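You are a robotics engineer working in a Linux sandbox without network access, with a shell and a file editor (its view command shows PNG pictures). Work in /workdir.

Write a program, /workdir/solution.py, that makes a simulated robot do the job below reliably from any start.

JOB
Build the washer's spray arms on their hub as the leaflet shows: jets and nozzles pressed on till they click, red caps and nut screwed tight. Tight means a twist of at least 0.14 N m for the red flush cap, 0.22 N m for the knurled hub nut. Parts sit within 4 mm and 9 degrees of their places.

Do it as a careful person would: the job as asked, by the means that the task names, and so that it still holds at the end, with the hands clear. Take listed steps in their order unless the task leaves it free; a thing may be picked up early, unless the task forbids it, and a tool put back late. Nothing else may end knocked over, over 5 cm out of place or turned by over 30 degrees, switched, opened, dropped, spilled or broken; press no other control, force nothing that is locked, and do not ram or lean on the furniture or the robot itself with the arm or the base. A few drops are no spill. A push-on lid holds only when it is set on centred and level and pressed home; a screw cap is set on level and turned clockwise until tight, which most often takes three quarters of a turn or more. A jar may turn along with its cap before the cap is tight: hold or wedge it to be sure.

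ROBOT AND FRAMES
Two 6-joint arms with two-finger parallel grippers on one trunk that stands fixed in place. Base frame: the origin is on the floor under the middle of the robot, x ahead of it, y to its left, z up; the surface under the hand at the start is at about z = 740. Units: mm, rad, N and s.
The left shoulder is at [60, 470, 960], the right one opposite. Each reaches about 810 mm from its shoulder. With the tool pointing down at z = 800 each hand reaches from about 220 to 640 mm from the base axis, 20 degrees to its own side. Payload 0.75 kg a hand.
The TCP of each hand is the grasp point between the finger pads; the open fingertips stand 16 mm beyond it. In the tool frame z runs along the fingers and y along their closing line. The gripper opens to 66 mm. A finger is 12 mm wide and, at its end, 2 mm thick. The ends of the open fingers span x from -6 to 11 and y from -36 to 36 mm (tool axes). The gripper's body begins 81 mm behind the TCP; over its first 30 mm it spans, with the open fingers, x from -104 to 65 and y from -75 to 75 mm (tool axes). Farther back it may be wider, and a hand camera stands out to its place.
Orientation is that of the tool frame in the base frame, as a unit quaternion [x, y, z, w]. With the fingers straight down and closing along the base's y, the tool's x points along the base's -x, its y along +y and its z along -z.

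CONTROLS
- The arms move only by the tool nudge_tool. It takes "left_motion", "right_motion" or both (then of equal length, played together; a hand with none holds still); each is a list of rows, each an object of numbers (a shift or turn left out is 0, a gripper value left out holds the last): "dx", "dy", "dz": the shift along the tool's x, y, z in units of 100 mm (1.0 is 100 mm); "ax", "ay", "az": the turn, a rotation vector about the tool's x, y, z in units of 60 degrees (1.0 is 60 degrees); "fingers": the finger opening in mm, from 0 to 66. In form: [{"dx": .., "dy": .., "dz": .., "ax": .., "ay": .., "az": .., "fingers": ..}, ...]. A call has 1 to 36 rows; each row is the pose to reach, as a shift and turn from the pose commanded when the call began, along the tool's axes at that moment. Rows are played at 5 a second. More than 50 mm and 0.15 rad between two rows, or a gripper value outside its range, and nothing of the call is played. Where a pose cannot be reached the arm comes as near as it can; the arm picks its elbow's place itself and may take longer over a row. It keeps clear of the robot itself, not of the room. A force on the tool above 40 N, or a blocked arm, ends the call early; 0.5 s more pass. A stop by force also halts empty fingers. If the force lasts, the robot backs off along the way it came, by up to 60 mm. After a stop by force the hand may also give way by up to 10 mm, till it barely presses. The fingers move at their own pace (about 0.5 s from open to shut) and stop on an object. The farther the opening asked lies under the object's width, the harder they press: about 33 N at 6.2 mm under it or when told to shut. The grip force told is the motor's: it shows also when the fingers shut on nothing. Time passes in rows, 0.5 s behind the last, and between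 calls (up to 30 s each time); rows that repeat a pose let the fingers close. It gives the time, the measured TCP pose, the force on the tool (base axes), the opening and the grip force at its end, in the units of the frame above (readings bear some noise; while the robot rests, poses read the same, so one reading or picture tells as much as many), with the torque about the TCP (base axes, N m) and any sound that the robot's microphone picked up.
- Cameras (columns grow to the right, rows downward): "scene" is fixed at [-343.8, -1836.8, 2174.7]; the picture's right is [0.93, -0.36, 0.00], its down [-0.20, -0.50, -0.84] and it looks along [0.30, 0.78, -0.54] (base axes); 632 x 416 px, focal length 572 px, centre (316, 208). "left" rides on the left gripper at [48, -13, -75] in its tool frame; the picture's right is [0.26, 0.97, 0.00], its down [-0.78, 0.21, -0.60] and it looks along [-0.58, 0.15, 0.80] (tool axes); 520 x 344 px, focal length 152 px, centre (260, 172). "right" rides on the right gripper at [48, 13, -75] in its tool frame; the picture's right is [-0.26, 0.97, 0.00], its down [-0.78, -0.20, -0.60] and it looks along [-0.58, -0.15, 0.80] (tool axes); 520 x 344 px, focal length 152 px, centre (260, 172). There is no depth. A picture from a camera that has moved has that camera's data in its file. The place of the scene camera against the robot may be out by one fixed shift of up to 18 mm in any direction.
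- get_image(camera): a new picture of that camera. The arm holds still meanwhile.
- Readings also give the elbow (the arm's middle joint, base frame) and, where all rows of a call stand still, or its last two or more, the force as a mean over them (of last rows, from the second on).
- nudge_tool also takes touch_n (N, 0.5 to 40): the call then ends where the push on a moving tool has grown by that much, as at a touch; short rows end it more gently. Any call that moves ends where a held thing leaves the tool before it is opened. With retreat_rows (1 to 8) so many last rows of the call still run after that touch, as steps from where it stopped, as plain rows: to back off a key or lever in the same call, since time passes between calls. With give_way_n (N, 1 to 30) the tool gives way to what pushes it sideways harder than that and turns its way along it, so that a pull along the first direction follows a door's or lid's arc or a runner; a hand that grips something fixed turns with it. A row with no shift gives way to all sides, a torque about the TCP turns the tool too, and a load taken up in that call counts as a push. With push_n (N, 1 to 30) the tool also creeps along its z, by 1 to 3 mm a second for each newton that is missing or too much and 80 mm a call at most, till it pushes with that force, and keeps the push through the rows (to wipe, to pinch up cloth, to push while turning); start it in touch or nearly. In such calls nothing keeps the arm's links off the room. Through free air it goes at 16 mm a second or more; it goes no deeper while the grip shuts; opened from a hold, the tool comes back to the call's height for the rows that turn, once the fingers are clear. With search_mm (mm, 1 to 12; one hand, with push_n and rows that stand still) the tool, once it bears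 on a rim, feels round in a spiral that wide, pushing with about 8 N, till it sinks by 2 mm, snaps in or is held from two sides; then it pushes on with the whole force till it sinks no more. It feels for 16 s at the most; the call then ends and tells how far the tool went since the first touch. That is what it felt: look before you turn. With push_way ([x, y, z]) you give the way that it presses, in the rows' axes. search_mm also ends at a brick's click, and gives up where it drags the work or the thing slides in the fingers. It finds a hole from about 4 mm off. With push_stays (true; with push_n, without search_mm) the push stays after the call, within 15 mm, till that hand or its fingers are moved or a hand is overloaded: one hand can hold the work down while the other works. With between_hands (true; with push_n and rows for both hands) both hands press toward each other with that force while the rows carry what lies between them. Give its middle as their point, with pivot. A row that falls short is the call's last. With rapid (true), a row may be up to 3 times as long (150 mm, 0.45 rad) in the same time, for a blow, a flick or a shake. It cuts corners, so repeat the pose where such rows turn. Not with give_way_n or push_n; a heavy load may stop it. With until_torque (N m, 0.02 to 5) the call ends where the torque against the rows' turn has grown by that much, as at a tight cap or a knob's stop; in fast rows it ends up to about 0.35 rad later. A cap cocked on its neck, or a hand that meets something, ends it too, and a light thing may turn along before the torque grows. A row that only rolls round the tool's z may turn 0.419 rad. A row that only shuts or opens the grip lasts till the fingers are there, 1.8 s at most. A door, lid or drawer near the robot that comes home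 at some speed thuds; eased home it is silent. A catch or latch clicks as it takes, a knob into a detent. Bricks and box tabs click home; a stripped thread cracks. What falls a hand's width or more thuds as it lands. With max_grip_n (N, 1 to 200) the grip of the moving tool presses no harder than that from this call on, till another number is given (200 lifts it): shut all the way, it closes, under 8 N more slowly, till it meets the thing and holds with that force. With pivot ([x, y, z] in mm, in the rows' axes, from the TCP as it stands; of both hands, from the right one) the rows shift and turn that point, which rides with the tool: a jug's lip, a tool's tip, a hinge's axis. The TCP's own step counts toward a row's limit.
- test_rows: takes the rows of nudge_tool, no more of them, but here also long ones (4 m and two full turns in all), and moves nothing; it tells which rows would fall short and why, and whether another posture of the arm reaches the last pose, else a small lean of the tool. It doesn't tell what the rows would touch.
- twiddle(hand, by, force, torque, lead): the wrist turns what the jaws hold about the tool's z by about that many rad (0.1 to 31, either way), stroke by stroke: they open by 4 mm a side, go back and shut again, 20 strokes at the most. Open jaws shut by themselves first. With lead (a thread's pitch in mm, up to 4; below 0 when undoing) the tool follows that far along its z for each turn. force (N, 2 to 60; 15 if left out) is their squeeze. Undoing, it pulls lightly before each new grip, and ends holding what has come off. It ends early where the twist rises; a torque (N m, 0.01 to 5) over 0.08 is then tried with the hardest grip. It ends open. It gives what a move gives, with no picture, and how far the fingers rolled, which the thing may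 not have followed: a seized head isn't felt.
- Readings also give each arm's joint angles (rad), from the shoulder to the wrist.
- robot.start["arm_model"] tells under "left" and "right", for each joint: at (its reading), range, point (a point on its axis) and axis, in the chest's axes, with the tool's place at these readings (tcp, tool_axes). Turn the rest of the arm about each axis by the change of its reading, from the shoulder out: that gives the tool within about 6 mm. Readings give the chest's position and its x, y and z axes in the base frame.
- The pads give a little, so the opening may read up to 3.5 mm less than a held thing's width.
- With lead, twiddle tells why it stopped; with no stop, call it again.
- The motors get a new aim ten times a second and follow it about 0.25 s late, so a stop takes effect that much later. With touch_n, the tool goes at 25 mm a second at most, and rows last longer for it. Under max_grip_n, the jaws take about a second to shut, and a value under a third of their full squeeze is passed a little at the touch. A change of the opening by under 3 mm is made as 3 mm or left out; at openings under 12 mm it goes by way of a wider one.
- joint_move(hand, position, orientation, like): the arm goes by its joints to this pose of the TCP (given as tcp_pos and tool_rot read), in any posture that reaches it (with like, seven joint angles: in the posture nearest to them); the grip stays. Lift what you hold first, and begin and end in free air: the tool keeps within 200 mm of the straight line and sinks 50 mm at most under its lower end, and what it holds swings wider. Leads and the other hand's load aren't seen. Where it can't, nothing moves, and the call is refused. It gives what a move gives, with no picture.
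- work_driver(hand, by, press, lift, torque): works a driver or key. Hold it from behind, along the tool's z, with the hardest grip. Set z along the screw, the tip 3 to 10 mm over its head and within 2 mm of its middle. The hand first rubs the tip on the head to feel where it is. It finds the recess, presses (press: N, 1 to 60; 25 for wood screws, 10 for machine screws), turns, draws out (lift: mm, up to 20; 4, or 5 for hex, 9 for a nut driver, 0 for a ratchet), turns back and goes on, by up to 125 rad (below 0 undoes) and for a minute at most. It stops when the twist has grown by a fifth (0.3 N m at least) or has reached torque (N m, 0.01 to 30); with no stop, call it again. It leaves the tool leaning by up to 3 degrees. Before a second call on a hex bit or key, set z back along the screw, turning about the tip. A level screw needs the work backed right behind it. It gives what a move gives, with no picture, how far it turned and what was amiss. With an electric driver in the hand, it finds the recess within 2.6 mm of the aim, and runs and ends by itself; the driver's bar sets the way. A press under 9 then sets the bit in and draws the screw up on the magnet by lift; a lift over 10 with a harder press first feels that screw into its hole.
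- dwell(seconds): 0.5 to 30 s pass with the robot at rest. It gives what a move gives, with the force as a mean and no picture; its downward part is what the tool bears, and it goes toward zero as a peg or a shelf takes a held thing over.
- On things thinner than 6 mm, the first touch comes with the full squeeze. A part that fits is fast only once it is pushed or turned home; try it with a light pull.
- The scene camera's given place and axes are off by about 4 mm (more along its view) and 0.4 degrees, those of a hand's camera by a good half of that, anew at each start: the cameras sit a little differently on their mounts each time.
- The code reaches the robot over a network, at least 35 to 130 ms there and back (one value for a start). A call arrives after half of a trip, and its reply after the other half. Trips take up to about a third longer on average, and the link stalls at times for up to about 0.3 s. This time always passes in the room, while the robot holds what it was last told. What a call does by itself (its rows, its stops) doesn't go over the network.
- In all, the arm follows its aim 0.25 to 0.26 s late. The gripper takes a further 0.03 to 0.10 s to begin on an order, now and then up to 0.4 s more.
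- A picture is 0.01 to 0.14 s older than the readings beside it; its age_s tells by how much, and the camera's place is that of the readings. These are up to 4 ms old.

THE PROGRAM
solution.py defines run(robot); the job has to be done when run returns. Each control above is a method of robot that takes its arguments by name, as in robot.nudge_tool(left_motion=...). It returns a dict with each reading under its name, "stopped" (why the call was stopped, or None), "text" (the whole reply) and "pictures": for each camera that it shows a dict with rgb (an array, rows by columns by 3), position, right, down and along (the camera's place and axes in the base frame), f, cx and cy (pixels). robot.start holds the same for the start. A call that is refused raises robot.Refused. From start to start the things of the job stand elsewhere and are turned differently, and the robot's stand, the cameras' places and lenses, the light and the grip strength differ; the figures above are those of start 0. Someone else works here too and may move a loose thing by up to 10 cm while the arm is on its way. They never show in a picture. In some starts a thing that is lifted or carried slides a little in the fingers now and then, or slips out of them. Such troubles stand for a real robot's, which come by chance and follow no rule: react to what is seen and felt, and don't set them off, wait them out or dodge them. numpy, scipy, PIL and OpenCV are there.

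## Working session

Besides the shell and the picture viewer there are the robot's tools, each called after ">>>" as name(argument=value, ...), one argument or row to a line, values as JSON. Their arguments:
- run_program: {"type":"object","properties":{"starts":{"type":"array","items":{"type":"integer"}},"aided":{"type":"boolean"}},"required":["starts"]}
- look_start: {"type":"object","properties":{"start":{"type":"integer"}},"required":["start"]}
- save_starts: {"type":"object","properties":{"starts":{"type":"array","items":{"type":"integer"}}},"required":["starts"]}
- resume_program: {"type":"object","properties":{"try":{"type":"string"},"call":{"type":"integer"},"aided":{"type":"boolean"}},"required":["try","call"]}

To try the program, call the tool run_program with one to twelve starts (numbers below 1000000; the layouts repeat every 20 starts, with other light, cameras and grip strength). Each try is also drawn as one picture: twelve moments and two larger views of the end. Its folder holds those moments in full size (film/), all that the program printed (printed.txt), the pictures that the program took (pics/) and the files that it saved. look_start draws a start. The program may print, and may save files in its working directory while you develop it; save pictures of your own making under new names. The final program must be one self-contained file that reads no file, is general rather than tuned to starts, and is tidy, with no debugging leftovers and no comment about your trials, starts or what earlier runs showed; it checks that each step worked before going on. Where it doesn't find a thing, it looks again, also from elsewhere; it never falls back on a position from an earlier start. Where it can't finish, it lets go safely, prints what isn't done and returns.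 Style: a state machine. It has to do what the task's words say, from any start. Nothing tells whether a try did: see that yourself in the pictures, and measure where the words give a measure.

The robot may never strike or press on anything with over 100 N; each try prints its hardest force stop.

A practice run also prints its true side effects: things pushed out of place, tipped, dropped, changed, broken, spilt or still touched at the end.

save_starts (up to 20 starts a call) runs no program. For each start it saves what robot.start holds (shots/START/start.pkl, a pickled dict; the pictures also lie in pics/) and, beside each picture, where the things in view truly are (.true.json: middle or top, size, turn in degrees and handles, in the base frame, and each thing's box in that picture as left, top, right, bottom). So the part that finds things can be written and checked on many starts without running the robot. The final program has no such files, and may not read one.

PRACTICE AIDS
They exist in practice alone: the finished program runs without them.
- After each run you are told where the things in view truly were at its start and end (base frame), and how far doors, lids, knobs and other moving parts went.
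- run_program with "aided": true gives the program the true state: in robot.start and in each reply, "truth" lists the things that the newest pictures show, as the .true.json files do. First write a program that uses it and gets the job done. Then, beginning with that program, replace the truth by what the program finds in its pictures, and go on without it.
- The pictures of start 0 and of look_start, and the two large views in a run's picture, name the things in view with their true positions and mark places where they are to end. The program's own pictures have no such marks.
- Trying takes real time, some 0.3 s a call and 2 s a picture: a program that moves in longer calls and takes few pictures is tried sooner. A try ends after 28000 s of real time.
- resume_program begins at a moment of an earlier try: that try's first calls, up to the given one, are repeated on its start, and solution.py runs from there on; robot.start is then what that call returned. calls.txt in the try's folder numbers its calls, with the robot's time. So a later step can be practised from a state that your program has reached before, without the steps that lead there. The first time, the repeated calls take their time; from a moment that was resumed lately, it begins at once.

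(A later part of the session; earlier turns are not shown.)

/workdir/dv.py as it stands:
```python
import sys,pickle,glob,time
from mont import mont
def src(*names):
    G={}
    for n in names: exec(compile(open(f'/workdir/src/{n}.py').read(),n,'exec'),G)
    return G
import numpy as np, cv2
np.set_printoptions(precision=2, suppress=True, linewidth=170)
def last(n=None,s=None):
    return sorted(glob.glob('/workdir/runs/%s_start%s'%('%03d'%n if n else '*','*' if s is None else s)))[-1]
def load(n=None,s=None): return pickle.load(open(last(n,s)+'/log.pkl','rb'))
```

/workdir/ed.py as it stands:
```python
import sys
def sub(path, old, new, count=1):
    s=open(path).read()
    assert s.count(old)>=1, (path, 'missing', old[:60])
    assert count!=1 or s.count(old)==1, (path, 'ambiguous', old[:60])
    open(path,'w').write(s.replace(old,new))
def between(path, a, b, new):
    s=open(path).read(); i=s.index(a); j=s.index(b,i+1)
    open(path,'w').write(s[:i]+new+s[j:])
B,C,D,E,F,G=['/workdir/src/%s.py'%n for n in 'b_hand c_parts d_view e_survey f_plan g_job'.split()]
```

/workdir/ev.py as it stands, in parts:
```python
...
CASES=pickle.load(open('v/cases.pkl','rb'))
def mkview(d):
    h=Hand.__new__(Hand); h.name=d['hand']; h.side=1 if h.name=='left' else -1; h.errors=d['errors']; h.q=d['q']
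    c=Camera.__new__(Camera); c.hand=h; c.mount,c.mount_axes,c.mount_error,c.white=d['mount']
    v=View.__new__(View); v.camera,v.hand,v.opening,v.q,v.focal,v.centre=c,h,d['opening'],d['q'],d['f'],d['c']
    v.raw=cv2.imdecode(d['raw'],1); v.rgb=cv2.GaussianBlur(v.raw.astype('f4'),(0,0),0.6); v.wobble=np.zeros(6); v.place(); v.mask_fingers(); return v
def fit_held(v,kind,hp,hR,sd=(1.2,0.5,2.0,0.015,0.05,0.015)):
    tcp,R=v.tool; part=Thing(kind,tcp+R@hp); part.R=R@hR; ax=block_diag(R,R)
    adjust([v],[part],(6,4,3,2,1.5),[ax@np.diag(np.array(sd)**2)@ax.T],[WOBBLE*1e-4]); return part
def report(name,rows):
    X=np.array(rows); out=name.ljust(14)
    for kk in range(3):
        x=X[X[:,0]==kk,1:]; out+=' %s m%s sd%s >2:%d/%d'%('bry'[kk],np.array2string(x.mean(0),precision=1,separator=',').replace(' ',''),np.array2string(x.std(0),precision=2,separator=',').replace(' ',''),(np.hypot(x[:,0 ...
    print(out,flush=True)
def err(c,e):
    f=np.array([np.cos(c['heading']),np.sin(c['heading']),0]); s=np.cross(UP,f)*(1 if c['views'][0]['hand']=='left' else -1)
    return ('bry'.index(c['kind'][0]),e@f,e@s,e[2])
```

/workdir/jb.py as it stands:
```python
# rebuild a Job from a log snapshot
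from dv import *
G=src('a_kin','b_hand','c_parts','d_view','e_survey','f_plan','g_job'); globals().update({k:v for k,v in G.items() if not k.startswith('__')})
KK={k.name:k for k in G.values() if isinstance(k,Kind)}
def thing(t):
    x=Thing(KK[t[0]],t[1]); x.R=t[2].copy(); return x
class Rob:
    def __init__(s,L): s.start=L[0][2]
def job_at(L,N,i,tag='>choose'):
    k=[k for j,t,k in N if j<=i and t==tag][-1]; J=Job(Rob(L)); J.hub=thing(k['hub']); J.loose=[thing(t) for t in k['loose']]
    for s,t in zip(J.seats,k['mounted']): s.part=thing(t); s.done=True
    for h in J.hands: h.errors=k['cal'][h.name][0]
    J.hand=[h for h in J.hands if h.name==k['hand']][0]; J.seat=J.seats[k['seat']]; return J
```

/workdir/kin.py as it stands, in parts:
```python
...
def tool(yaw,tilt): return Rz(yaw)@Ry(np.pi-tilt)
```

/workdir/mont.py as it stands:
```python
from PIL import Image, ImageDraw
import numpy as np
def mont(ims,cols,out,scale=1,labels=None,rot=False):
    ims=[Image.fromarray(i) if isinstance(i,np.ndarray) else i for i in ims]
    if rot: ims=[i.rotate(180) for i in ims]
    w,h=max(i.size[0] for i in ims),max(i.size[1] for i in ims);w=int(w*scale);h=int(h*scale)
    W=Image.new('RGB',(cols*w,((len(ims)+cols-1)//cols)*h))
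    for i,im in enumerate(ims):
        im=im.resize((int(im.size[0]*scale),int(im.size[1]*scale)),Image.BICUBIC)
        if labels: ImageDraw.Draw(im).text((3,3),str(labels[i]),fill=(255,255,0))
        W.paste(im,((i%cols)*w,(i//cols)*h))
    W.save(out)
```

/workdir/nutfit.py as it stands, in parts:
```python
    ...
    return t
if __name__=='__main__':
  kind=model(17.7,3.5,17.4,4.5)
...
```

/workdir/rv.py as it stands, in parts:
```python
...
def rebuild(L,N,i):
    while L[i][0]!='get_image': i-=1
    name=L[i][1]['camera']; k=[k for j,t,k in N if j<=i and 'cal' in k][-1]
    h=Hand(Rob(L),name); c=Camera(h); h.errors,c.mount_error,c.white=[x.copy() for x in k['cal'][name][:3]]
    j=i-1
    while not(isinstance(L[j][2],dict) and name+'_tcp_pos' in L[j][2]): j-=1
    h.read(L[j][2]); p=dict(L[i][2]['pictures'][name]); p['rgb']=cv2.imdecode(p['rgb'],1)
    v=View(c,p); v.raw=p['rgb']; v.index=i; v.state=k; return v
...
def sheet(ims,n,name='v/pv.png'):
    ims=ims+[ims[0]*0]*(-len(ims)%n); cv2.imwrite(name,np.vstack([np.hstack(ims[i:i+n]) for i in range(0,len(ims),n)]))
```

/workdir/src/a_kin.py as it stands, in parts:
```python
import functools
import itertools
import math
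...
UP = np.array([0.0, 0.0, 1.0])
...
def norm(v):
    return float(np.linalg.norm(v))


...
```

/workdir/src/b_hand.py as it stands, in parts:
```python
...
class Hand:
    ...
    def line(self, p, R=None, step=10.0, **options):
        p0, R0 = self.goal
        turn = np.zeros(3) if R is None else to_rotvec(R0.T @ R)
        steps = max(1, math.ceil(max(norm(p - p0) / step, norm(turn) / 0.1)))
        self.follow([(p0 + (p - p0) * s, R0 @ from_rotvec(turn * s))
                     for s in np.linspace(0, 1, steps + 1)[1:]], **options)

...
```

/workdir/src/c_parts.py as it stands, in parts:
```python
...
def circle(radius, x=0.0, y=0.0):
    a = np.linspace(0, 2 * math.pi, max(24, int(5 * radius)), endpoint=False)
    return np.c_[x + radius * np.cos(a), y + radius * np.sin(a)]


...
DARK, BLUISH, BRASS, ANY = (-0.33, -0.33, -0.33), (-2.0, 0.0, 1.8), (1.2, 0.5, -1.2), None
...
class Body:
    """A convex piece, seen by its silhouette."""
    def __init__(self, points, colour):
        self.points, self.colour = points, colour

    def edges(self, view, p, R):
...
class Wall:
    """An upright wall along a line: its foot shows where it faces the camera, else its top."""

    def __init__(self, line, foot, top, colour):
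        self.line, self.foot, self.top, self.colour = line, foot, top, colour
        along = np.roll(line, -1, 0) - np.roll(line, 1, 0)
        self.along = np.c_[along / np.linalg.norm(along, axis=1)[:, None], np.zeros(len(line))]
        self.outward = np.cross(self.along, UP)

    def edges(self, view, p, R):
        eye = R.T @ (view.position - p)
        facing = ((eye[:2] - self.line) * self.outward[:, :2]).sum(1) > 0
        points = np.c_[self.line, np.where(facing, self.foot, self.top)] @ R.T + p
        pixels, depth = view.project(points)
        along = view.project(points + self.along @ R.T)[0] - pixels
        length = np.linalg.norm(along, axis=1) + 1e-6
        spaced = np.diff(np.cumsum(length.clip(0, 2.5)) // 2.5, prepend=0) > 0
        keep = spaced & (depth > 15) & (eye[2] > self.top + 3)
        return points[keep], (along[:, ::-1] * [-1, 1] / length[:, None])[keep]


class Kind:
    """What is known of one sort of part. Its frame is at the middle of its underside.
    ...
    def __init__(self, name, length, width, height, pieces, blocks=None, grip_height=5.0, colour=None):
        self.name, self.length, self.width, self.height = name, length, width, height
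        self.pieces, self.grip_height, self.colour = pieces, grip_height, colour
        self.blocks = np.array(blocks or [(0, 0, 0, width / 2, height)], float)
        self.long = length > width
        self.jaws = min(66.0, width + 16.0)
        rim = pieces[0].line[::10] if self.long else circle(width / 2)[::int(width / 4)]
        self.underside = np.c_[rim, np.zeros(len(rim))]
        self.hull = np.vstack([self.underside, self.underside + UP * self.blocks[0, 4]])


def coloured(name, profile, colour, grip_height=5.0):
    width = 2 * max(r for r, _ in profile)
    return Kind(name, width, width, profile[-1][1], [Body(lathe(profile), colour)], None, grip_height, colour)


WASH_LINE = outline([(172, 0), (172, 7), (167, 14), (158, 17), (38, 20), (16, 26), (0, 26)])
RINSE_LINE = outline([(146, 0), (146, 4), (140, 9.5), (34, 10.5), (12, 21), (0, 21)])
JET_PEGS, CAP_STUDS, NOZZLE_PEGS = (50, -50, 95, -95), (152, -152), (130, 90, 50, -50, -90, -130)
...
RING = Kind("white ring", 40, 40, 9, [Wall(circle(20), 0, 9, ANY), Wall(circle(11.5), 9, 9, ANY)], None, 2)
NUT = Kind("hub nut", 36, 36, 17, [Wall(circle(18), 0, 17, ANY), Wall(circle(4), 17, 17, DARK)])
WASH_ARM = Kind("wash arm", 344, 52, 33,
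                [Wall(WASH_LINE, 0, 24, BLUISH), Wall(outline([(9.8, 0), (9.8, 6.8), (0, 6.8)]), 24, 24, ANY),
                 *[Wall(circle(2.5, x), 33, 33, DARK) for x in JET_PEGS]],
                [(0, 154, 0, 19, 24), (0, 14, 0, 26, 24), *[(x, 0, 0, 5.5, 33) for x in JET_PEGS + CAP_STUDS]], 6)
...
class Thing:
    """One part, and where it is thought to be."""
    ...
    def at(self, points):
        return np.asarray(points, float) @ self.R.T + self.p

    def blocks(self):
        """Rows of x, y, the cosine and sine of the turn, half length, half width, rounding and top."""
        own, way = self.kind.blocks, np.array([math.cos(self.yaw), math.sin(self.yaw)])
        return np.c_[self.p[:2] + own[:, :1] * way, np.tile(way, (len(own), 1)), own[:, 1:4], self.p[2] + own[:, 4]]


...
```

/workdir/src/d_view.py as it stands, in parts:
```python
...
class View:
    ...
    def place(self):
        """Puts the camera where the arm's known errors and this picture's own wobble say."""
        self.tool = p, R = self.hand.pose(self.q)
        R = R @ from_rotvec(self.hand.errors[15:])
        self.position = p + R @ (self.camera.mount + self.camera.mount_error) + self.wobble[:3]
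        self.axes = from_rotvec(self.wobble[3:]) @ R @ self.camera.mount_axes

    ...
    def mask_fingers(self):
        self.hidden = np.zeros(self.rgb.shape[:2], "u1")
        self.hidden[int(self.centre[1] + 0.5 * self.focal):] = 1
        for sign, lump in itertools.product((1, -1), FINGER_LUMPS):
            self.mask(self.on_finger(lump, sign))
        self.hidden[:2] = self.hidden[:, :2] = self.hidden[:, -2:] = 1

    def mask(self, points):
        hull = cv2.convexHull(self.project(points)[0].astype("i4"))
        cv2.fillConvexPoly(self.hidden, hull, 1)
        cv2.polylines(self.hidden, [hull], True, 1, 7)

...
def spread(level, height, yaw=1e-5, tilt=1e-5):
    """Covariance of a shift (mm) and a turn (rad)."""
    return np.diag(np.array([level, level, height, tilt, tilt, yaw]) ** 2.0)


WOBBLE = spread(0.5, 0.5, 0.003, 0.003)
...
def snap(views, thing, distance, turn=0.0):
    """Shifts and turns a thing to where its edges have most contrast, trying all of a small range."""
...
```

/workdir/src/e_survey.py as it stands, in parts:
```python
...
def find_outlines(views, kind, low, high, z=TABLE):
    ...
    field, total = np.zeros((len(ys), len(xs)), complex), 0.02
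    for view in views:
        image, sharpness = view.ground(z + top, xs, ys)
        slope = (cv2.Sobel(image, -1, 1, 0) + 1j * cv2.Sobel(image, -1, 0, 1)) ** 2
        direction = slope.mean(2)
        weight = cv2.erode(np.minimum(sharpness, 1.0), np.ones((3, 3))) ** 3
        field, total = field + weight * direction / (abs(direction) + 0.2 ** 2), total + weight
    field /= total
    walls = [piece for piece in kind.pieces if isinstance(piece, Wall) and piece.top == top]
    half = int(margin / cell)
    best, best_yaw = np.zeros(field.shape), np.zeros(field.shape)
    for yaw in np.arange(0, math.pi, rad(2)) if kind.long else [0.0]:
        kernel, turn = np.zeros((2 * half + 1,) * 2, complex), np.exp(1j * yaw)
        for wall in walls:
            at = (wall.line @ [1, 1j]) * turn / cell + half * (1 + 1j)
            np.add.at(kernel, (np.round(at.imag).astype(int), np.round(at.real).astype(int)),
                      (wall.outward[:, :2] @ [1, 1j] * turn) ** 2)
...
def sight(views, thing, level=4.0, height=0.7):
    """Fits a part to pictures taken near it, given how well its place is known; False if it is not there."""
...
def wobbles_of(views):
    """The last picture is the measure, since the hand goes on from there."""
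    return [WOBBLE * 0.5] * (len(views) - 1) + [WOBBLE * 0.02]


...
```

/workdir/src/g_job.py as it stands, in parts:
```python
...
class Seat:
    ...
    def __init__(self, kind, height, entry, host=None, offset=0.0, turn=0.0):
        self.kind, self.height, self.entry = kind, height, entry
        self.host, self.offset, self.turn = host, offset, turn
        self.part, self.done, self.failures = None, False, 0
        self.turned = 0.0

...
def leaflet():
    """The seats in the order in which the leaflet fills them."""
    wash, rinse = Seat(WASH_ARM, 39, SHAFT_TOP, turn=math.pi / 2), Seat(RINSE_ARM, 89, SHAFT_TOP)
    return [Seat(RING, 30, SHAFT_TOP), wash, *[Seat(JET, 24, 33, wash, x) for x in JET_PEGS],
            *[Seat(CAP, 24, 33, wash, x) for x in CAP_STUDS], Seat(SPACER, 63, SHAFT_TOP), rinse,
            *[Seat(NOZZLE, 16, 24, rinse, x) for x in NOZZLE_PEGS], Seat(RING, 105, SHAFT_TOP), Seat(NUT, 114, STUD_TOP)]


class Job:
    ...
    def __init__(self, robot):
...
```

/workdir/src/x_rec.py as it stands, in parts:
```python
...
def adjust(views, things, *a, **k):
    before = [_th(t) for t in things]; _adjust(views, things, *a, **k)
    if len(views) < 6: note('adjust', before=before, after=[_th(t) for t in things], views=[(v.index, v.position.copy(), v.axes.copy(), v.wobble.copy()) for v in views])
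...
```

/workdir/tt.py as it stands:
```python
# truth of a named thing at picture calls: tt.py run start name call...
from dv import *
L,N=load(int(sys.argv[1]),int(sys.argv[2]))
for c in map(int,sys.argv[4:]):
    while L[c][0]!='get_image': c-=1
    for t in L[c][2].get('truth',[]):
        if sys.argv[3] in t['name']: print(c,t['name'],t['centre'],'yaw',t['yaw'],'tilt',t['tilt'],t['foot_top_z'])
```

```bash
cd /workdir && cat mkcases.py && cat e4.py | head -50
```

```text
from rv import *
cases=[]
for d in sorted(glob.glob('runs/031_start*')+glob.glob('runs/029_start*')):
    L,N=pickle.load(open(d+'/log.pkl','rb'))
    for n,(i,tag,k) in enumerate(N):
        if tag!='>set_on': continue
        looks=[x for x in N[:n] if x[1]=='>look_at_load'][-2:]
        nm='wash' if k['seat']<9 else 'rinse'; off=([0,0]+list(JET_PEGS)+list(CAP_STUDS)+[0,0]+list(NOZZLE_PEGS))[k['seat']]
        kind=thing(k['part']).kind; tr=[]; vs=[]
        for j,_,kl in looks:
            T=L[j+1][2].get('truth',[]); p,R=kl['pose']; est=p+R@kl['hold'][0]
            arm=[t for t in T if nm in t['name']]
            held=sorted([t for t in T if kind.name.split()[-1] in t['name']],key=lambda t:np.linalg.norm(t['centre']-est-[0,0,8]))
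            if not arm or not held or held[0]['tilt']>5 or arm[0]['tilt']>0: break
            c=np.array(held[0]['centre'],float); c[2]-=kind.height/2
            if norm(c-est)>14: break
            a=np.radians(arm[0]['yaw']); dd=np.array([np.cos(a),np.sin(a)]); ctr=np.array(arm[0]['centre'][:2],float)
            if dd@(k['place'][1]-k['hub'][1])[:2]*off<0: dd=-dd
            A=[[1,0],[0,1/100]]; bv=[0,0]; us=[0]; nv=np.array([-dd[1],dd[0]]); W=[1,1/0.0175/1*0.01*100]
            rowsA=[[1,0],[0,1/0.0175]]; 
            for t in T:
                if t['name'].split()[-1] in(('jet','cap') if nm=='wash' else ('nozzle',)) and abs(t['foot_top_z'][0]-(803 if nm=='wash' else 845))<1.5:
                    x=(np.array(t['centre'][:2])-ctr); s=x@dd; s0=min(JET_PEGS+CAP_STUDS if nm=='wash' else NOZZLE_PEGS,key=lambda y:abs(y-s))
                    if abs(x@nv)<4: rowsA.append([1,s0]); bv.append(x@nv); us.append(s-s0)
            co=np.linalg.lstsq(np.array(rowsA,float),np.array(bv,float),rcond=None)[0]
            peg=np.r_[ctr+dd*(off+np.mean(us))+nv*(co[0]+co[1]*off),803 if nm=='wash' else 845]
            tr.append(peg-c); v=rebuild(L,N,j+1); v.camera.hand.robot=None; v.state=None; v.rgb=None; vs.append(v)
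        else:
            k0=looks[0][2]
            cases.append(dict(id=d[5:]+':%d'%i,views=[dict(q=v.q,raw=cv2.imencode('.png',v.raw)[1],hand=v.hand.name,errors=v.hand.errors,mount=(v.camera.mount,v.camera.mount_axes,v.camera.mount_error,v.camera.white),opening=v.opening,f=v.focal,c=v.centre) for v in vs],truth=tr,hold=k0['hold'],kind=kind.name,seat=k['seat'],off=off,mounted=k0['mounted'],hub=k['hub'],heading=k['move'][5]))
pickle.dump(cases,open('v/cases.pkl','wb')); print(len(cases))
def run(robot):
    L=Arm(robot,'left'); R=Arm(robot,'right')
    pics={}
    def shot(A,name,p,Rt):
        try:
            A.go([A.cp[0],A.cp[1],max(A.cp[2],930)]); A.go([p[0],p[1],930],Rt); A.go(p,Rt,hold=2); pics[name]=A.pic()
        except AssertionError as e: print(name,e)
    d=np.radians
    R.go([300,-350,1050],tool(0,0))
    shot(L,'h1',[450,150,860],tool(d(-90),d(50)))
    shot(L,'h2',[450,160,810],tool(d(-90),d(45)))
    shot(L,'h3',[410,110,860],tool(d(0),d(40)))
    shot(L,'h4',[410,110,815],tool(d(0),d(40)))
    shot(L,'h5',[430,140,850],tool(d(-45),d(35)))
    shot(L,'jet',[690,466,768],tool(d(0),d(45)))
    shot(L,'cap',[600,432,772],tool(d(0),d(40)))
    shot(L,'ring',[625,213,770],tool(d(0),d(40)))
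    shot(L,'arm1',[520,345,800],tool(d(-70),d(40)))
    shot(L,'arm2',[620,345,800],tool(d(-70),d(40)))
    L.go([L.cp[0],L.cp[1],930]); L.go([350,420,1050],tool(0,0))
    shot(R,'noz',[545,-228,770],tool(d(40),d(42)))
    shot(R,'nut',[410,-72,775],tool(d(60),d(42)))
    shot(R,'spa',[437,-246,790],tool(d(70),d(42)))
    shot(R,'rin',[500,-185,790],tool(d(80),d(42)))
    R.go([R.cp[0],R.cp[1],930])
    for A in (L,R):
        A.go([400,A.side*300,1000],tool(0,d(0)))
        for f in (66,50,35,20,0):
            A.go(f=f,hold=4); pics['f%d_%d'%(A.side,f)]=A.pic()
    pickle.dump(pics,open('pics.pkl','wb'))
```

```bash
cd /workdir && cat > ev2.py <<'E'
from ev import *
import copy
def held_fit(v,kind,hp,hR,sd):
    tcp,R=v.tool; part=Thing(kind,tcp+R@hp); part.R=R@hR
    ax=block_diag(part.R,R)
    adjust([v],[part],(6,4,3,2,1.5),[ax@np.diag(np.array(sd)**2)@ax.T],[WOBBLE*1e-4]); return part
def held_tool(v,kind,hp,hR,sd):
    return fit_held(v,kind,hp,hR,sd)
def dressed(c,mounted=True,studs=False):
    arm=thing(c['mounted'][1 if c['seat']<9 else 9]); k=copy.copy(arm.kind)
    if not mounted: return arm
    S=leaflet(); own=[s for s in S[:c['seat']] if s.host is (S[1] if c['seat']<9 else S[9])]
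    cov=[s.offset for s in own]
    def px(p): return round((p.points if isinstance(p,Body) else p.line)[:,0].mean())
    k.pieces=[p for n,p in enumerate(k.pieces) if n==0 or px(p) not in cov]
    if mounted==2: k.pieces+=[Body(s.kind.pieces[0].points+[s.offset,0,s.height],s.kind.colour) for s in own]
    if studs and c['seat']<9: k.pieces+=[Wall(circle(studs,x),33,33,ANY) for x in CAP_STUDS if x not in cov]
    arm.kind=k; return arm
def trial(c,V,fit=held_tool,sd=(1.2,0.5,2.0,0.015,0.05,0.015),chain=True,mounted=0,asd=(1.2,0.8,0.05,0.004),studs=False):
    kind=KK[c['kind']]; hp,hR=c['hold'][:2]; arm=dressed(c,mounted,studs); views=[]
    for v in V:
        v.wobble=np.zeros(6); v.place(); v.mask_fingers()
        part=fit(v,kind,hp,hR,sd); tcp,R=v.tool
        if chain: hp,hR=R.T@(part.p-tcp),R.T@part.R
        v.mask(part.at(kind.hull)); views.append(v)
    seen=Thing(arm.kind,arm.p,arm.yaw); snap(views[:1],seen,1.0,0.09)
    adjust(views,[seen],(3,2,1.5),[spread(*asd)],wobbles_of(views))
    e=seen.at([c['off'],0,24 if c['seat']<9 else 16])-part.p-c['truth'][-1]
    return err(c,e)
VS=[[mkview(d) for d in c['views']] for c in CASES]
def go(name,**kw): report(name,[trial(c,V,**kw) for c,V in zip(CASES,VS)])
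if __name__=='__main__':
    go('now'); go('anchored',chain=False)
    for z in (1.0,0.5): go('upright z%.1f'%z,fit=held_fit,sd=(1.2,1.2,z,0.015,0.05,0.015),chain=False)
    go('rot tight',fit=held_fit,sd=(1.2,1.2,1.0,0.01,0.02,0.01),chain=False)
    for m in (1,2): go('mounted %d'%m,fit=held_fit,sd=(1.2,1.2,1.0,0.015,0.05,0.015),chain=False,mounted=m)
E
time python3 ev2.py
```

```text
now            b m[0.4,0.1,-1.] sd[0.72,0.54,0.71] >2:1/55 r m[0.3,-0.2,0.5] sd[1.22,0.52,0.79] >2:6/36 y m[-0.,0.1,0.1] sd[0.79,0.52,1.07] >2:1/43
anchored       b m[0.3,0.1,-0.7] sd[0.72,0.54,0.74] >2:0/55 r m[0.4,-0.2,0.4] sd[1.32,0.53,0.78] >2:6/36 y m[-0.,0.1,0.2] sd[0.9,0.5,1.07] >2:2/43
upright z1.0   b m[0.1,0.,-0.5] sd[0.7,0.54,0.74] >2:0/55 r m[0.3,-0.2,0.4] sd[1.19,0.52,0.72] >2:5/36 y m[-0.1,0.1,0.3] sd[0.81,0.52,1.07] >2:2/43
upright z0.5   b m[-0.,0.,-0.3] sd[0.71,0.54,0.76] >2:0/55 r m[0.3,-0.2,0.4] sd[1.24,0.52,0.68] >2:5/36 y m[-0.2,0.1,0.3] sd[0.8,0.51,1.08] >2:0/43
rot tight      b m[0.1,0.,-0.5] sd[0.7,0.54,0.73] >2:0/55 r m[0.3,-0.2,0.4] sd[1.18,0.53,0.72] >2:5/36 y m[-0.1,0.1,0.3] sd[0.8,0.52,1.07] >2:1/43
mounted 1      b m[0.1,0.,-0.5] sd[0.7,0.54,0.74] >2:0/55 r m[0.3,-0.2,0.4] sd[1.18,0.5,0.73] >2:5/36 y m[-0.1,0.1,0.3] sd[0.79,0.52,1.06] >2:1/43
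mounted 2      b m[0.1,0.,-0.5] sd[0.71,0.51,0.76] >2:0/55 r m[0.2,-0.1,0.6] sd[0.85,0.62,0.72] >2:3/36 y m[-0.1,0.1,0.3] sd[0.81,0.51,0.92] >2:2/43
real	0m24.234s
user	0m23.783s
sys	0m0.618s
```

```bash
cd /workdir && cat runs/031_start9/printed.txt; python3 tr.py 31 9 | tail -32 | cut -c1-170; cat runs/031_start0/printed.txt;  python3 tr.py 31 0 | tail -24 | cut -c1-170; python3 pr.py 31 0 1 2 5 6 9 10 15 | grep " b " | cut -c1-130 | tail -22
```

```text
wash arm: it meets something above its seat
red cap: the left hand cannot reach [ 459. -151.  825.]
red cap: the left hand cannot reach [ 456. -151.  833.]
red cap: the left hand cannot reach [ 457. -150.  825.]
red cap: it stood on the rim
red cap: the wash arm is not seen on the hub
red cap: the wash arm is not seen on the hub
Not done: red cap, green spacer, rinse arm, yellow nozzle, yellow nozzle, yellow nozzle, yellow nozzle, yellow nozzle, yellow nozzle, white ring, hub nut
448 796s >fetch  l seat 7 red cap [607.0 55.9 740.0] cost 4.6 left tilt 44 pick -67 place [460.4 -151.6 803.0] -57
457 809s >line_up  l seat 7
465 822s >set_on  l seat 7
465 822s !land Setback('the left hand cannot reach [ 459. -151.  825.]')
465 822s !set_on Setback('the left hand cannot reach [ 459. -151.  825.]')
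465 822s >recover  l seat 7
467 824s >line_up  l seat 7
474 832s >set_on  l seat 7
474 832s !land Setback('the left hand cannot reach [ 456. -151.  833.]')
474 832s !set_on Setback('the left hand cannot reach [ 456. -151.  833.]')
474 832s >recover  l seat 7
476 835s >line_up  l seat 7
483 843s >set_on  l seat 7
483 843s !land Setback('the left hand cannot reach [ 457. -150.  825.]')
483 843s !set_on Setback('the left hand cannot reach [ 457. -150.  825.]')
483 843s >recover  l seat 7
485 845s >set_aside  l seat 7
485 845s >put_down  l seat 7
493 861s >fetch  l seat 7 red cap [453.2 400.0 740.0] cost 3.8 left tilt 50 pick -10 place [458.1 -151.6 802.9] -72
502 872s >line_up  l seat 7
511 890s >set_on  l seat 7
516 897s !set_on Setback('it stood on the rim')
516 897s >recover  l seat 7
518 899s >line_up  l seat 7
522 903s !line_up Setback('the wash arm is not seen on the hub')
522 903s >recover  l seat 7
524 906s >line_up  l seat 7
528 909s !line_up Setback('the wash arm is not seen on the hub')
528 909s >recover  l seat 7
530 911s >set_aside  l seat 7
530 911s >put_down  l seat 7
538 927s >finish  l seat 7
blue jet: it was not found again
blue jet: the right hand cannot reach [680. 422. 947.]
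blue jet: the right hand cannot reach [694. 419. 947.]
blue jet: the right hand cannot reach [667. 429. 947.]
blue jet: the right hand cannot reach [680. 422. 947.]
blue jet: the right hand cannot reach [694. 419. 947.]
Not done: blue jet, red cap, red cap, green spacer, rinse arm, yellow nozzle, yellow nozzle, yellow nozzle, yellow nozzle, yellow nozzle, yellow nozzle, white ring, hub nut
259 475s !search Setback('the right hand cannot reach [680. 422. 947.]')
259 475s >recover  r seat 5
262 478s >search  r seat 5
262 478s !look_from Setback('the right hand cannot reach [694. 419. 947.]')
262 478s !look_around Setback('the right hand cannot reach [694. 419. 947.]')
262 478s !search Setback('the right hand cannot reach [694. 419. 947.]')
262 478s >recover  r seat 5
265 481s >search  r seat 5
265 481s !look_from Setback('the right hand cannot reach [667. 429. 947.]')
265 481s !look_around Setback('the right hand cannot reach [667. 429. 947.]')
265 481s !search Setback('the right hand cannot reach [667. 429. 947.]')
265 481s >recover  r seat 5
268 485s >search  r seat 5
268 485s !look_from Setback('the right hand cannot reach [680. 422. 947.]')
268 485s !look_around Setback('the right hand cannot reach [680. 422. 947.]')
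268 485s !search Setback('the right hand cannot reach [680. 422. 947.]')
268 485s >recover  r seat 5
271 488s >search  r seat 5
271 488s !look_from Setback('the right hand cannot reach [694. 419. 947.]')
271 488s !look_around Setback('the right hand cannot reach [694. 419. 947.]')
271 488s !search Setback('the right hand cannot reach [694. 419. 947.]')
271 488s >recover  r seat 5
274 491s >search  r seat 5
274 491s >finish  r seat 5
5:172 b l r51 t24 g33 tip4| (-1.0,-1.4,6.6) 4N1.4 8N0.2 12N-0.7* end(0.2,0.6) 
5:200 b r r51 t12 g32 tip2| (-0.6,1.4,0.1) 4N0.2 8N0.0 12N-0.3 16N-1.2* end(-0.2,0.6) 
5:229 b l r96 t12 g33 tip4| (0.5,-2.2,-1.2) 4N-1.8 8N-2.4 12N-2.9 16N-4.2* end(0.7,-0.4) 
5:273 b r r95 t0 g33 tip4| (-0.0,1.5,-1.5) 4N-1.7 8N-2.0 12N-2.5 16N-3.6* end(0.4,0.7) 
6:221 b l r51 t24 g34 tip7| (0.8,-1.7,0.9) 4N0.3 8N-0.1 12N-0.2 16N-1.3* end(0.8,-0.7) 
6:252 b r r50 t35 g33 tip3| (1.7,2.9,0.5) 4N0.1 8N-0.1 12N-0.7* end(2.0,2.2) 
6:278 b l r96 t12 g33 tip3| (0.8,-4.8,-1.5) 4N-2.1 8N-2.8 12N-3.5 16N-4.7* end(0.9,-3.4) 
6:322 b r r95 t12 g32 tip4| (1.5,4.0,-1.8) 4N-2.7 8N-3.1 12N-4.5* end(2.2,3.4) 
9:190 b l r50 t12 g27 tip4| (-1.1,-2.9,6.0) 4N0.2 8N-0.6 12N-2.1* end(0.6,-0.7) 
9:216 b r r51 t24 g27 tip4| (-0.4,3.6,2.4) 4N2.2 8N1.5 12N0.2* end(0.5,2.7) 
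9:241 b l r95 t0 g27 tip3| (0.9,-5.2,-1.0) 4N-2.6 8N-3.3 12N-4.4* end(1.2,-3.9) 
9:269 b r r95 t35 g26 tip5| (-0.8,4.5,2.0) 4N0.8 8N0.4 12N-0.6 16N-4.4* end(0.2,-0.4) 
10:180 b r r48 t12 g33 tip1| (3.7,-4.4,6.6) 4N6.7 end(3.6,-3.6) FAIL
10:212 b r r49 t0 g33 tip5| (1.8,-2.5,1.3) 4N0.2 8N0.0 12N-0.4 16N-1.5* end(2.2,0.1) 
10:255 b r r52 t12 g33 tip3| (-0.4,3.7,6.9) 4N7.0 end(0.4,1.8) FAIL
10:267 b r r51 t12 g33 tip3| (-0.6,0.5,0.7) 4N-0.2 8N-0.2 12N-0.4 16N-1.3* end(-0.6,-0.3) 
10:294 b l r97 t44 g33 tip5| (0.3,-2.2,-1.2) 4N-2.1 8N-2.5 12N-2.9 16N-4.0* end(0.5,-0.4) 
10:338 b r r96 t0 g33 tip3| (-0.7,1.9,-2.4) 4N-2.5 8N-3.0 12N-3.5 16N-4.5* end(-0.8,0.8) 
15:225 b l r51 t24 g33 tip5| (-0.8,-1.2,2.5) 4N1.1 8N0.6 12N-0.4* end(0.2,-0.8) 
15:253 b r r52 t24 g33 tip5| (-0.7,1.4,-0.8) 4N-1.4 8N-1.8 12N-2.0 16N-2.9* end(0.8,1.7) 
15:280 b l r95 t12 g32 tip4| (0.9,-2.2,-0.5) 4N-1.3 8N-1.9 12N-2.4 16N-3.8* end(1.4,-0.8) 
15:310 b r r97 t35 g33 tip5| (0.5,2.0,-2.5) 4N-3.0 8N-3.5 12N-3.9 16N-5.0* end(1.6,1.5) 
```

```bash
cd /workdir && python3 tr.py 31 0 185 260 -a | cut -c1-170 | head -30; python3 tt.py 31 0 jet 2 100 201 207; python3 tr.py 31 9 511 528 -a -d| cut -c1-150; python3 tt.py 31 9 wash 509 520 528;  cat > /tmp/n4.py <<'E'
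import sys; sys.path.insert(0,'/workdir')
from rv import *
ims=[]
L,N=load(31,0)
for c in (201,203,205,207):
    v=rebuild(L,N,c); ims.append(cv2.resize(v.raw[:,:,::-1],None,fx=1,fy=1))
L,N=load(31,9)
for c in (504,506,520,528):
    v=rebuild(L,N,c); ims.append(cv2.resize(v.raw[:,:,::-1],None,fx=1,fy=1))
sheet(ims,4)
E
python3 /tmp/n4.py
```

```text
   185 adj blue jet [473.6 194.5 826.0] moved [-0.1 -0.0 0.2] [-0.1 0.0 -0.0] m 1.00
   185 hold [3.3 -0.1 19.1] [0.0 -179.9 -0.2]
   185 adj wash arm [473.8 100.9 778.6] moved [0.3 -0.0 -0.4] [-0.1 -0.0 0.2] m 0.87
186 346s >set_on  l seat 4
189 351s >press  l seat 4
196 359s >check  l seat 4
   197 adj blue jet [472.8 195.5 803.5] moved [-0.3 0.3 0.5] [0.0 -0.0 0.0] m 1.00
197 359s >fetch  l seat 5 blue jet [697.0 468.5 740.0] cost 1.4 left tilt 24 pick -0 place [473.3 5.9 803.0] -48
   199 adj blue jet [696.8 468.3 740.1] moved [-0.2 -0.2 0.1] [0.0 0.0 -0.0] m 1.00
   201 adj blue jet [696.7 468.3 740.2] moved [-0.1 -0.0 0.1] [0.0 0.0 -0.0] m 0.47
201 365s >search  l seat 5
256 471s !search Setback('it was not found again')
256 471s >recover  r seat 5
259 475s >search  r seat 5
259 475s !look_from Setback('the right hand cannot reach [680. 422. 947.]')
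259 475s !look_around Setback('the right hand cannot reach [680. 422. 947.]')
259 475s !search Setback('the right hand cannot reach [680. 422. 947.]')
259 475s >recover  r seat 5
-20 blue jet [470.0, 150.0, 812.0] yaw -70.0 tilt 0 [803.0, 821.0]
-20 blue jet [470.0, 195.0, 812.0] yaw -70.0 tilt 0 [803.0, 821.0]
88 blue jet [390.0, 462.0, 749.0] yaw -26.0 tilt 0 [740.0, 758.0]
201 blue jet [788.0, 499.0, 749.0] yaw -63.0 tilt 0 [740.0, 758.0]
201 blue jet [470.0, 195.0, 812.0] yaw -70.0 tilt 0 [803.0, 821.0]
207 blue jet [470.0, 50.0, 812.0] yaw -68.0 tilt 0 [803.0, 821.0]
207 blue jet [788.0, 499.0, 749.0] yaw -63.0 tilt 0 [740.0, 758.0]
207 blue jet [470.0, 195.0, 812.0] yaw -70.0 tilt 0 [803.0, 821.0]
   511 drive l at [457.3 -154.8 811.2] miss [0.6 -0.1 -4.5] [-0.1 0.2 0.1] F [6 -6 -1] T [0.06 0.07 -0.05] op 26.4  
511 890s >set_on  l seat 7
   512 drive l at [461.5 -159.4 808.1] miss [-2.4 -3.8 11.2] [-0.6 -0.4 -0.4] F [-6 7 3] T [0.10 0.04 0.00] op 26.4  
   513 drive l at [461.6 -155.5 806.1] miss [-2.2 0.2 -1.4] [0.3 0.1 -0.2] F [-3 3 3] T [-0.02 -0.07 -0.02] op 26.4 push 4 
   514 drive l at [461.6 -155.1 805.9] miss [-2.1 0.5 0.2] [0.4 0.2 -0.2] F [-5 6 4] T [0.04 0.00 -0.03] op 26.4 push 4 
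   515 drive l at [462.7 -155.8 810.9] miss [1.0 -0.7 5.1] [-0.1 -0.2 0.0] F [-7 7 2] T [-0.05 -0.05 0.00] op 26.4  
   516 drive l at [461.5 -153.0 817.1] miss [-0.0 1.8 -5.5] [0.6 0.2 0.3] F [4 -4 -4] T [0.06 0.10 -0.05] op 26.4  
516 897s !set_on Setback('it stood on the rim')
516 897s >recover  l seat 7
   517 drive l at [461.5 -152.1 812.0] miss [0.0 0.9 -5.1] [0.1 0.1 0.1] F [9 -11 -3] T [0.05 0.11 0.00] op 26.4  
   518 drive l at [460.4 -151.2 836.8] miss [-1.0 0.7 -5.2] [0.6 0.4 -0.1] F [2 -2 -4] T [-0.09 -0.06 0.00] op 26.4  
518 899s >line_up  l seat 7
   519 drive l at [456.6 -152.3 848.8] miss [-1.8 -0.9 -5.4] [0.4 0.2 -0.3] F [9 -12 -3] T [0.08 0.08 -0.05] op 26.4  
   520 adj red cap [456.0 -152.7 849.4] moved [0.0 -0.1 -0.0] [-0.3 -0.1 -0.0] m 0.88
   520 hold [12.4 0.0 18.2] [-0.1 -129.4 -0.4]
   520 adj wash arm [466.4 -1.0 779.0] moved [0.3 -0.3 0.0] [0.0 -0.0 -0.0] m 0.43
   521 drive l at [461.8 -155.9 834.7] miss [-1.7 -2.6 8.6] [-0.9 -0.6 -0.5] F [-8 9 2] T [0.08 0.05 -0.04] op 26.4  
   522 adj red cap [461.4 -156.2 835.4] moved [0.0 -0.0 0.0] [-0.1 -0.0 -0.0] m 0.93
   522 hold [12.4 0.1 18.2] [-0.1 -129.5 -0.4]
   522 adj wash arm [466.6 -0.9 779.1] moved [0.6 -0.2 0.1] [0.0 -0.0 -0.2] m 0.34
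522 903s !line_up Setback('the wash arm is not seen on the hub')
522 903s >recover  l seat 7
   523 drive l at [461.9 -155.4 834.2] miss [0.1 0.5 -0.5] [0.1 0.1 0.2] F [7 -8 -2] T [0.04 -0.02 0.00] op 26.4  
   524 drive l at [462.2 -155.8 850.0] miss [0.3 -0.4 0.9] [0.1 0.2 0.1] F [4 -5 -4] T [0.05 0.00 -0.02] op 26.4  
524 906s >line_up  l seat 7
   525 drive l at [455.5 -151.5 850.8] miss [-2.9 -0.2 -3.2] [0.5 0.3 -0.1] F [9 -11 -4] T [-0.11 -0.06 0.04] op 26.4  
   526 adj red cap [454.9 -151.9 851.4] moved [0.1 -0.1 -0.1] [0.1 0.0 -0.0] m 0.91
   526 hold [12.3 0.1 18.4] [-0.1 -129.3 -0.4]
   526 adj wash arm [465.7 -0.8 778.8] moved [-0.3 -0.0 -0.2] [0.0 -0.0 0.2] m 0.42
   527 drive l at [462.0 -154.2 830.4] miss [-1.6 -1.3 4.5] [-0.6 -0.4 -0.1] F [-8 9 3] T [0.10 0.05 -0.01] op 26.4  
   528 adj red cap [461.3 -154.5 830.9] moved [0.1 0.1 0.1] [-0.3 -0.3 0.0] m 0.77
   528 adj red cap [460.9 -154.1 825.8] moved [-0.4 0.5 -1.0] [-5.9 -2.1 -0.0] m 0.28
   528 adj red cap [461.0 -154.1 824.0] moved [-0.3 0.5 1.2] [-1.0 -0.3 -0.0] m 0.31
   528 adj red cap [461.2 -154.4 818.1] moved [-0.1 0.1 -0.6] [-0.7 -0.3 0.0] m 0.16
   528 adj red cap [461.2 -154.3 817.3] moved [-0.1 0.2 2.6] [1.5 0.4 -0.0] m 0.17
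   528 hold [12.3 0.2 18.3] [0.0 -129.8 -0.2]
   528 adj wash arm [465.2 -2.6 779.0] moved [-0.8 -1.9 -0.0] [-0.1 -0.0 0.2] m 0.38
528 909s !line_up Setback('the wash arm is not seen on the hub')
528 909s >recover  l seat 7
507 grey wash arm [470.0, 0.0, 795.0] yaw -93.0 tilt 0 [779.0, 812.0]
520 grey wash arm [470.0, 0.0, 795.0] yaw -90.0 tilt 0 [779.0, 812.0]
528 grey wash arm [470.0, 0.0, 795.0] yaw -90.0 tilt 0 [779.0, 812.0]
```

View /workdir/v/pv.png

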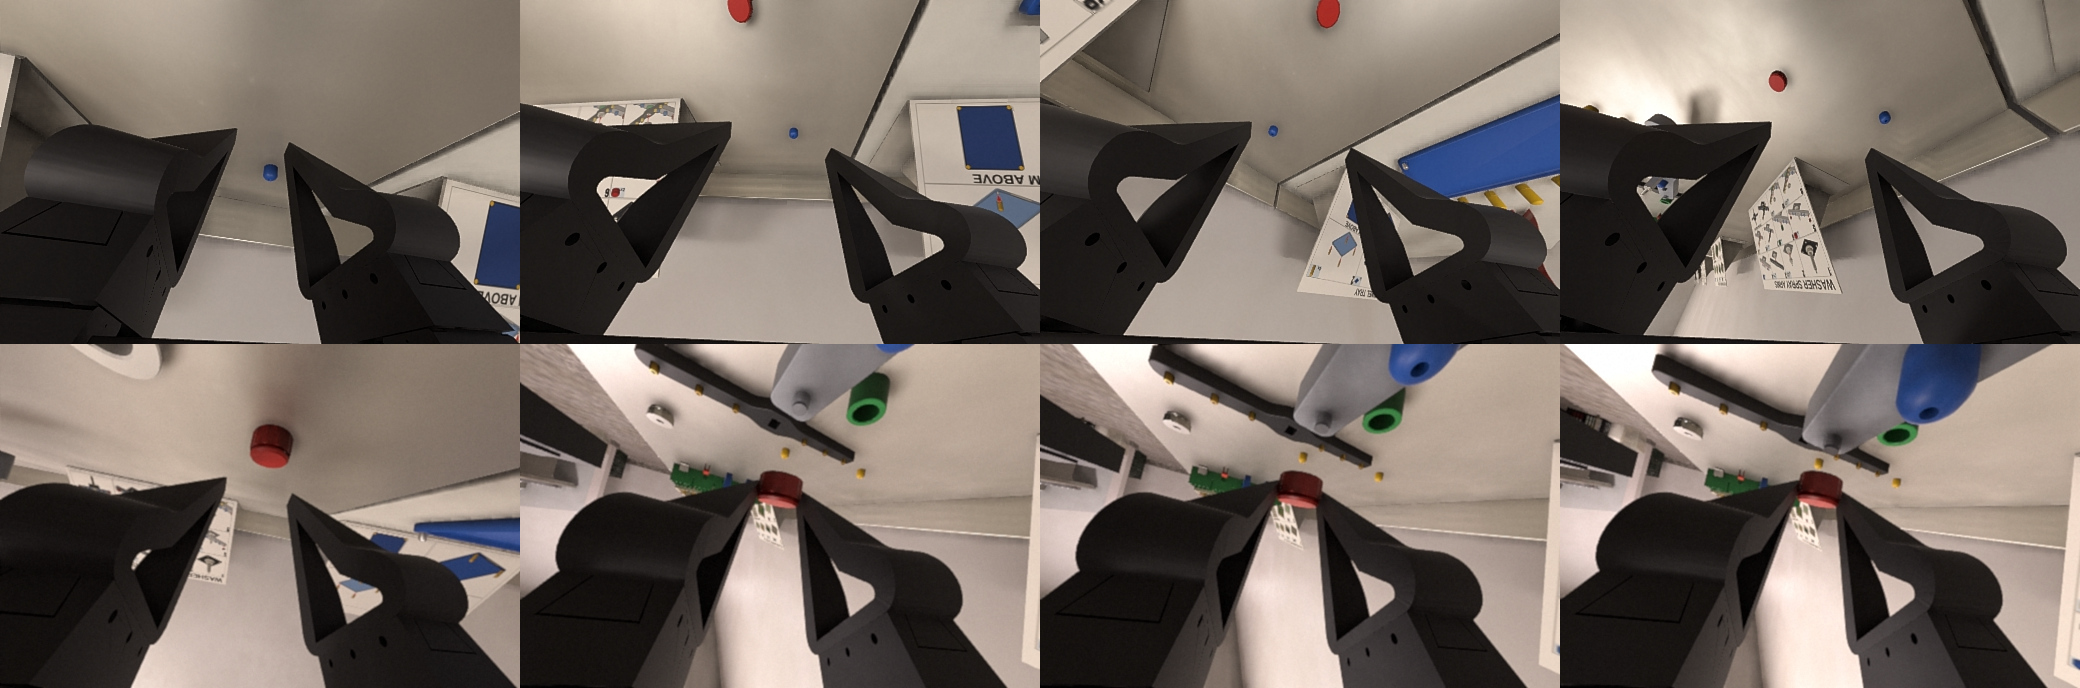

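```bash
cd /workdir && cat > /tmp/q2.py <<'E'
import sys; sys.path.insert(0,'/workdir')
from dv import *
rows=[];g=[]
for s in (0,1,2,5,6,9,10,15):
    L,N=load(31,s)
    for n,(i,t,k) in enumerate(N):
        if t in('>look_at_load','>grip','>set_on'):
            j=i
            while not(isinstance(L[j][2],dict) and k['hand']+'_joint angles' in L[j][2]): j-=1
            q=L[j][2][k['hand']+'_joint angles']; m=np.linalg.norm(k['pose'][0]-k['goal'][0])
            (rows if t=='>look_at_load' else g).append((q[3],m))
for X in (np.array(rows),np.array(g)):
  for a,b in ((0,.45),(.45,.55),(.55,.65),(.65,.75),(.75,.85),(.85,1),(1,1.3),(1.3,3)):
    x=X[(X[:,0]>=a)&(X[:,0]<b),1]; print(a,b,len(x),len(x) and 'mean %.1f max %.1f'%(x.mean(),x.max()))
E
python3 /tmp/q2.py; cat tplan.py
```

```text
0 0.45 8 mean 2.7 max 5.2
0.45 0.55 4 mean 4.9 max 10.6
0.55 0.65 5 mean 3.2 max 5.2
0.65 0.75 31 mean 3.6 max 9.9
0.75 0.85 36 mean 3.0 max 7.6
0.85 1 61 mean 2.5 max 7.7
1 1.3 75 mean 2.5 max 7.4
1.3 3 112 mean 2.1 max 6.3
0 0.45 0 0
0.45 0.55 2 mean 2.4 max 3.9
0.55 0.65 2 mean 2.0 max 2.3
0.65 0.75 5 mean 1.9 max 4.6
0.75 0.85 29 mean 1.6 max 4.4
0.85 1 115 mean 1.4 max 5.3
1 1.3 110 mean 1.3 max 3.3
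1.3 3 170 mean 1.2 max 2.9
from dv import *
from fake import Fake
G=src('a_kin','b_hand','c_parts','d_view','e_survey','f_plan','g_job')
globals().update({k:G[k] for k in G if not k.startswith('__')})
K={k.name:k for k in (JET,NOZZLE,CAP,SPACER,RING,NUT,WASH_ARM,RINSE_ARM)}
for s in map(int,sys.argv[1:]):
    hub,parts=pickle.load(open(f'v/lay{s}.pkl','rb'))
    J=Job(Fake(G,s)); J.hub=Thing(HUB,[*hub,TABLE]); J.loose=[Thing(K[n],[*p,TABLE],y) for n,p,y in parts]
    out=[];t0=time.time();tm=0
    for i in range(60):
        t1=time.time()
        try: st=J.choose()
        except Setback as e: out.append('FAIL %s %s'%(J.seat.kind.name,e)); break
        tm=max(tm,time.time()-t1)
        if st==J.finish: break
        m=J.move; tag='%s:%s%d(%.0f)'%(J.part.kind.name.split()[0 if J.part.kind.long else 1][:3],m.hold.hand.name[0].upper(),round(np.degrees(m.hold.tilt)),m.cost)
        if m.place.p[2]<TABLE+5:
            J.part.p=m.place.p.copy(); J.part.R=m.place.R; tag='>'+tag
        else:
            J.install(); J.seat.done=True
            if J.seat.kind in(CAP,NUT):
                h,f,sw=J.plan_strokes(J.seat,(8*PIECE,6*PIECE,3*PIECE)); tag+='[%s%d,%d]'%(h.hand.name[0].upper(),round(np.degrees(h.tilt)),round(np.degrees(sw)))
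        out.append(tag)
    print(s,hub.round(),'t %.0f max %.1f'%(time.time()-t0,tm),' '.join(out))
```

```bash
cd /workdir && cat > /tmp/e1.py <<'E'
import sys; sys.path.insert(0,'/workdir')
from ed import *
sub('/workdir/src/a_kin.py','import functools\n','import copy\nimport functools\n')
sub(C,'''        self.points, self.colour = points, colour
''','''        self.points, self.colour, self.x = points, colour, round(points[:, 0].mean())
''')
sub(C,'''    def __init__(self, line, foot, top, colour):
        self.line, self.foot, self.top, self.colour = line, foot, top, colour
''','''    def __init__(self, line, foot, top, colour, near_only=False):
        self.line, self.foot, self.top, self.colour = line, foot, top, colour
        self.near_only, self.x = near_only, round(line[:, 0].mean())
''')
sub(C,'''        keep = spaced & (depth > 15) & (eye[2] > self.top + 3)
''','''        keep = spaced & (depth > 15) & (eye[2] > self.top + 3) & (facing | (not self.near_only))
''')
sub(C,'''self.underside + UP * self.blocks[0, 4]])
''','''self.underside + UP * self.blocks[0, 4]])

    def fitted_with(self, seats):
        """The looks of an arm that carries the parts of some seats in place of their pegs."""
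        fitted = copy.copy(self)
        fitted.pieces = [piece for piece in self.pieces if piece.x not in [seat.offset for seat in seats]] + [
            Body(seat.kind.pieces[0].points + [seat.offset, 0, seat.height], seat.kind.colour) for seat in seats]
        return fitted
''')
sub(C,'''NUT = Kind("hub nut", 36, 36, 17, [Wall(circle(18), 0, 17, ANY), Wall(circle(4), 17, 17, DARK)])
''','''NUT = Kind("hub nut", 36, 36, 17,
           [Wall(circle(17.5), 3.5, 17, ANY), Wall(circle(17.5), 17, 17, ANY, near_only=True),
            *[Wall(circle(radius), 16.4, 16.4, DARK) for radius in (4.4, 4.5, 4.6)]])
''')
sub(E,'''isinstance(piece, Wall) and piece.top == top]''','''isinstance(piece, Wall) and abs(piece.top - top) < 1 and not piece.near_only]''')
E
python3 /tmp/e1.py && cat > /tmp/n5.py <<'E'
import sys; sys.path.insert(0,'/workdir')
from ev import *
C=pickle.load(open('v/nut.pkl','rb'))
out={}
for c in C:
    v=mkview(c['view']); t=Thing(NUT,c['before'][1]); t.R=c['before'][2].copy()
    if c['what']=='look_at_load':
        ax=block_diag(t.R,v.tool[1]); adjust([v],[t],(6,4,3,2,1.5),[ax@np.diag(np.array((1.2,1.2,1.0,0.015,0.05,0.015))**2)@ax.T],[WOBBLE*1e-4])
    else: sight([v],t,4 if c['what']=='fetch' else 2,0.7)
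    d=t.p-c['before'][1]
    out.setdefault((c['what'],c['start']),[]).append('%d:%.2f(%.0f,%.0f,%.0f)'%(c['call'],t.match,*d))
for k in sorted(out): print(k,*out[k])
E
python3 /tmp/n5.py
```

```text
('check', 1) 1220:0.88(1,0,-0)
('check', 5) 1953:0.86(1,1,-0)
('fetch', 1) 916:0.90(0,-0,-0) 918:0.95(1,-0,-1) 934:0.90(-1,-0,-0) 936:0.90(-1,-0,-0)
('fetch', 5) 1005:0.69(1,-0,-0) 1022:0.04(0,0,0) 1030:0.71(0,1,-0) 1038:0.67(1,0,-0) 1046:0.67(0,-0,-0) 1054:0.73(0,0,-0)
('fetch', 6) 122:0.75(-0,0,-0) 124:0.83(1,-0,-0) 138:0.61(1,-0,-0) 146:0.61(0,0,0) 148:0.85(-0,-0,0) 929:0.85(-0,1,-0) 931:0.78(-0,1,-0) 982:0.74(4,3,-0)
('fetch', 10) 959:0.86(0,-1,-0) 961:0.89(1,-1,-0) 996:0.09(0,0,0) 1005:0.10(0,0,0) 1013:0.72(1,-1,-0) 1021:0.67(-0,-1,-0)
('fetch', 15) 891:0.69(1,-0,-0) 893:0.64(0,-1,0) 911:0.04(0,0,0) 937:0.06(0,0,0) 963:0.43(0,0,0)
('look_at_load', 1) 925:0.78(2,-2,0) 927:0.88(1,-2,0) 943:0.73(-0,0,-0) 945:0.71(-0,0,1)
('look_at_load', 5) 1576:0.83(-0,-0,-0) 1578:0.79(-0,-1,-0)
('look_at_load', 6) 132:0.53(0,0,-0) 155:0.54(0,0,0) 939:0.91(0,-0,0) 941:0.90(-1,-1,0)
('look_at_load', 10) 970:0.93(0,0,0) 972:0.92(-2,-0,0) 1048:0.88(-0,-1,-0) 1050:0.74(-0,0,0) 1092:0.94(1,1,1) 1094:0.88(-1,-1,1)
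('straddle', 1) 953:0.90(-1,-0,0)
('straddle', 5) 1586:0.86(1,1,-0) 1793:0.32(0,0,0) 1802:0.81(0,1,-0) 1827:0.81(0,2,-0) 1850:0.82(0,2,-0)
('straddle', 6) 951:0.73(-1,-0,0) 962:0.70(-1,-1,1) 971:0.74(-1,-1,1) 1000:0.69(-1,-0,0) 1011:0.73(-1,-0,1) 1036:0.75(-1,-0,1)
('straddle', 10) 980:0.29(0,0,0) 1058:0.38(0,0,0) 1103:0.65(-1,-4,-0) 1126:0.44(0,0,0) 1135:0.49(0,0,0) 1144:0.47(0,0,0)
('tighten', 1) 955:0.87(0,1,-0) 970:0.84(2,1,-0) 985:0.94(1,-0,-0) 1001:0.81(1,1,-0) 1016:0.73(1,0,-0) 1031:0.92(1,1,-0)
('tighten', 5) 1588:0.88(1,2,-1) 1601:0.91(0,2,-1) 1614:0.90(0,1,-0) 1627:0.86(-0,1,-0) 1639:0.90(0,2,-0) 1652:0.90(1,1,-1)
('tighten', 6) 953:0.67(-1,-2,1) 973:0.78(-2,0,0) 1002:0.71(1,1,0) 1013:0.78(0,-0,0) 1027:0.70(-1,1,0) 1038:0.70(0,-0,0)
('tighten', 10) 1060:0.26(0,0,0) 1105:0.55(-0,-5,0) 1117:0.39(0,0,0)
```

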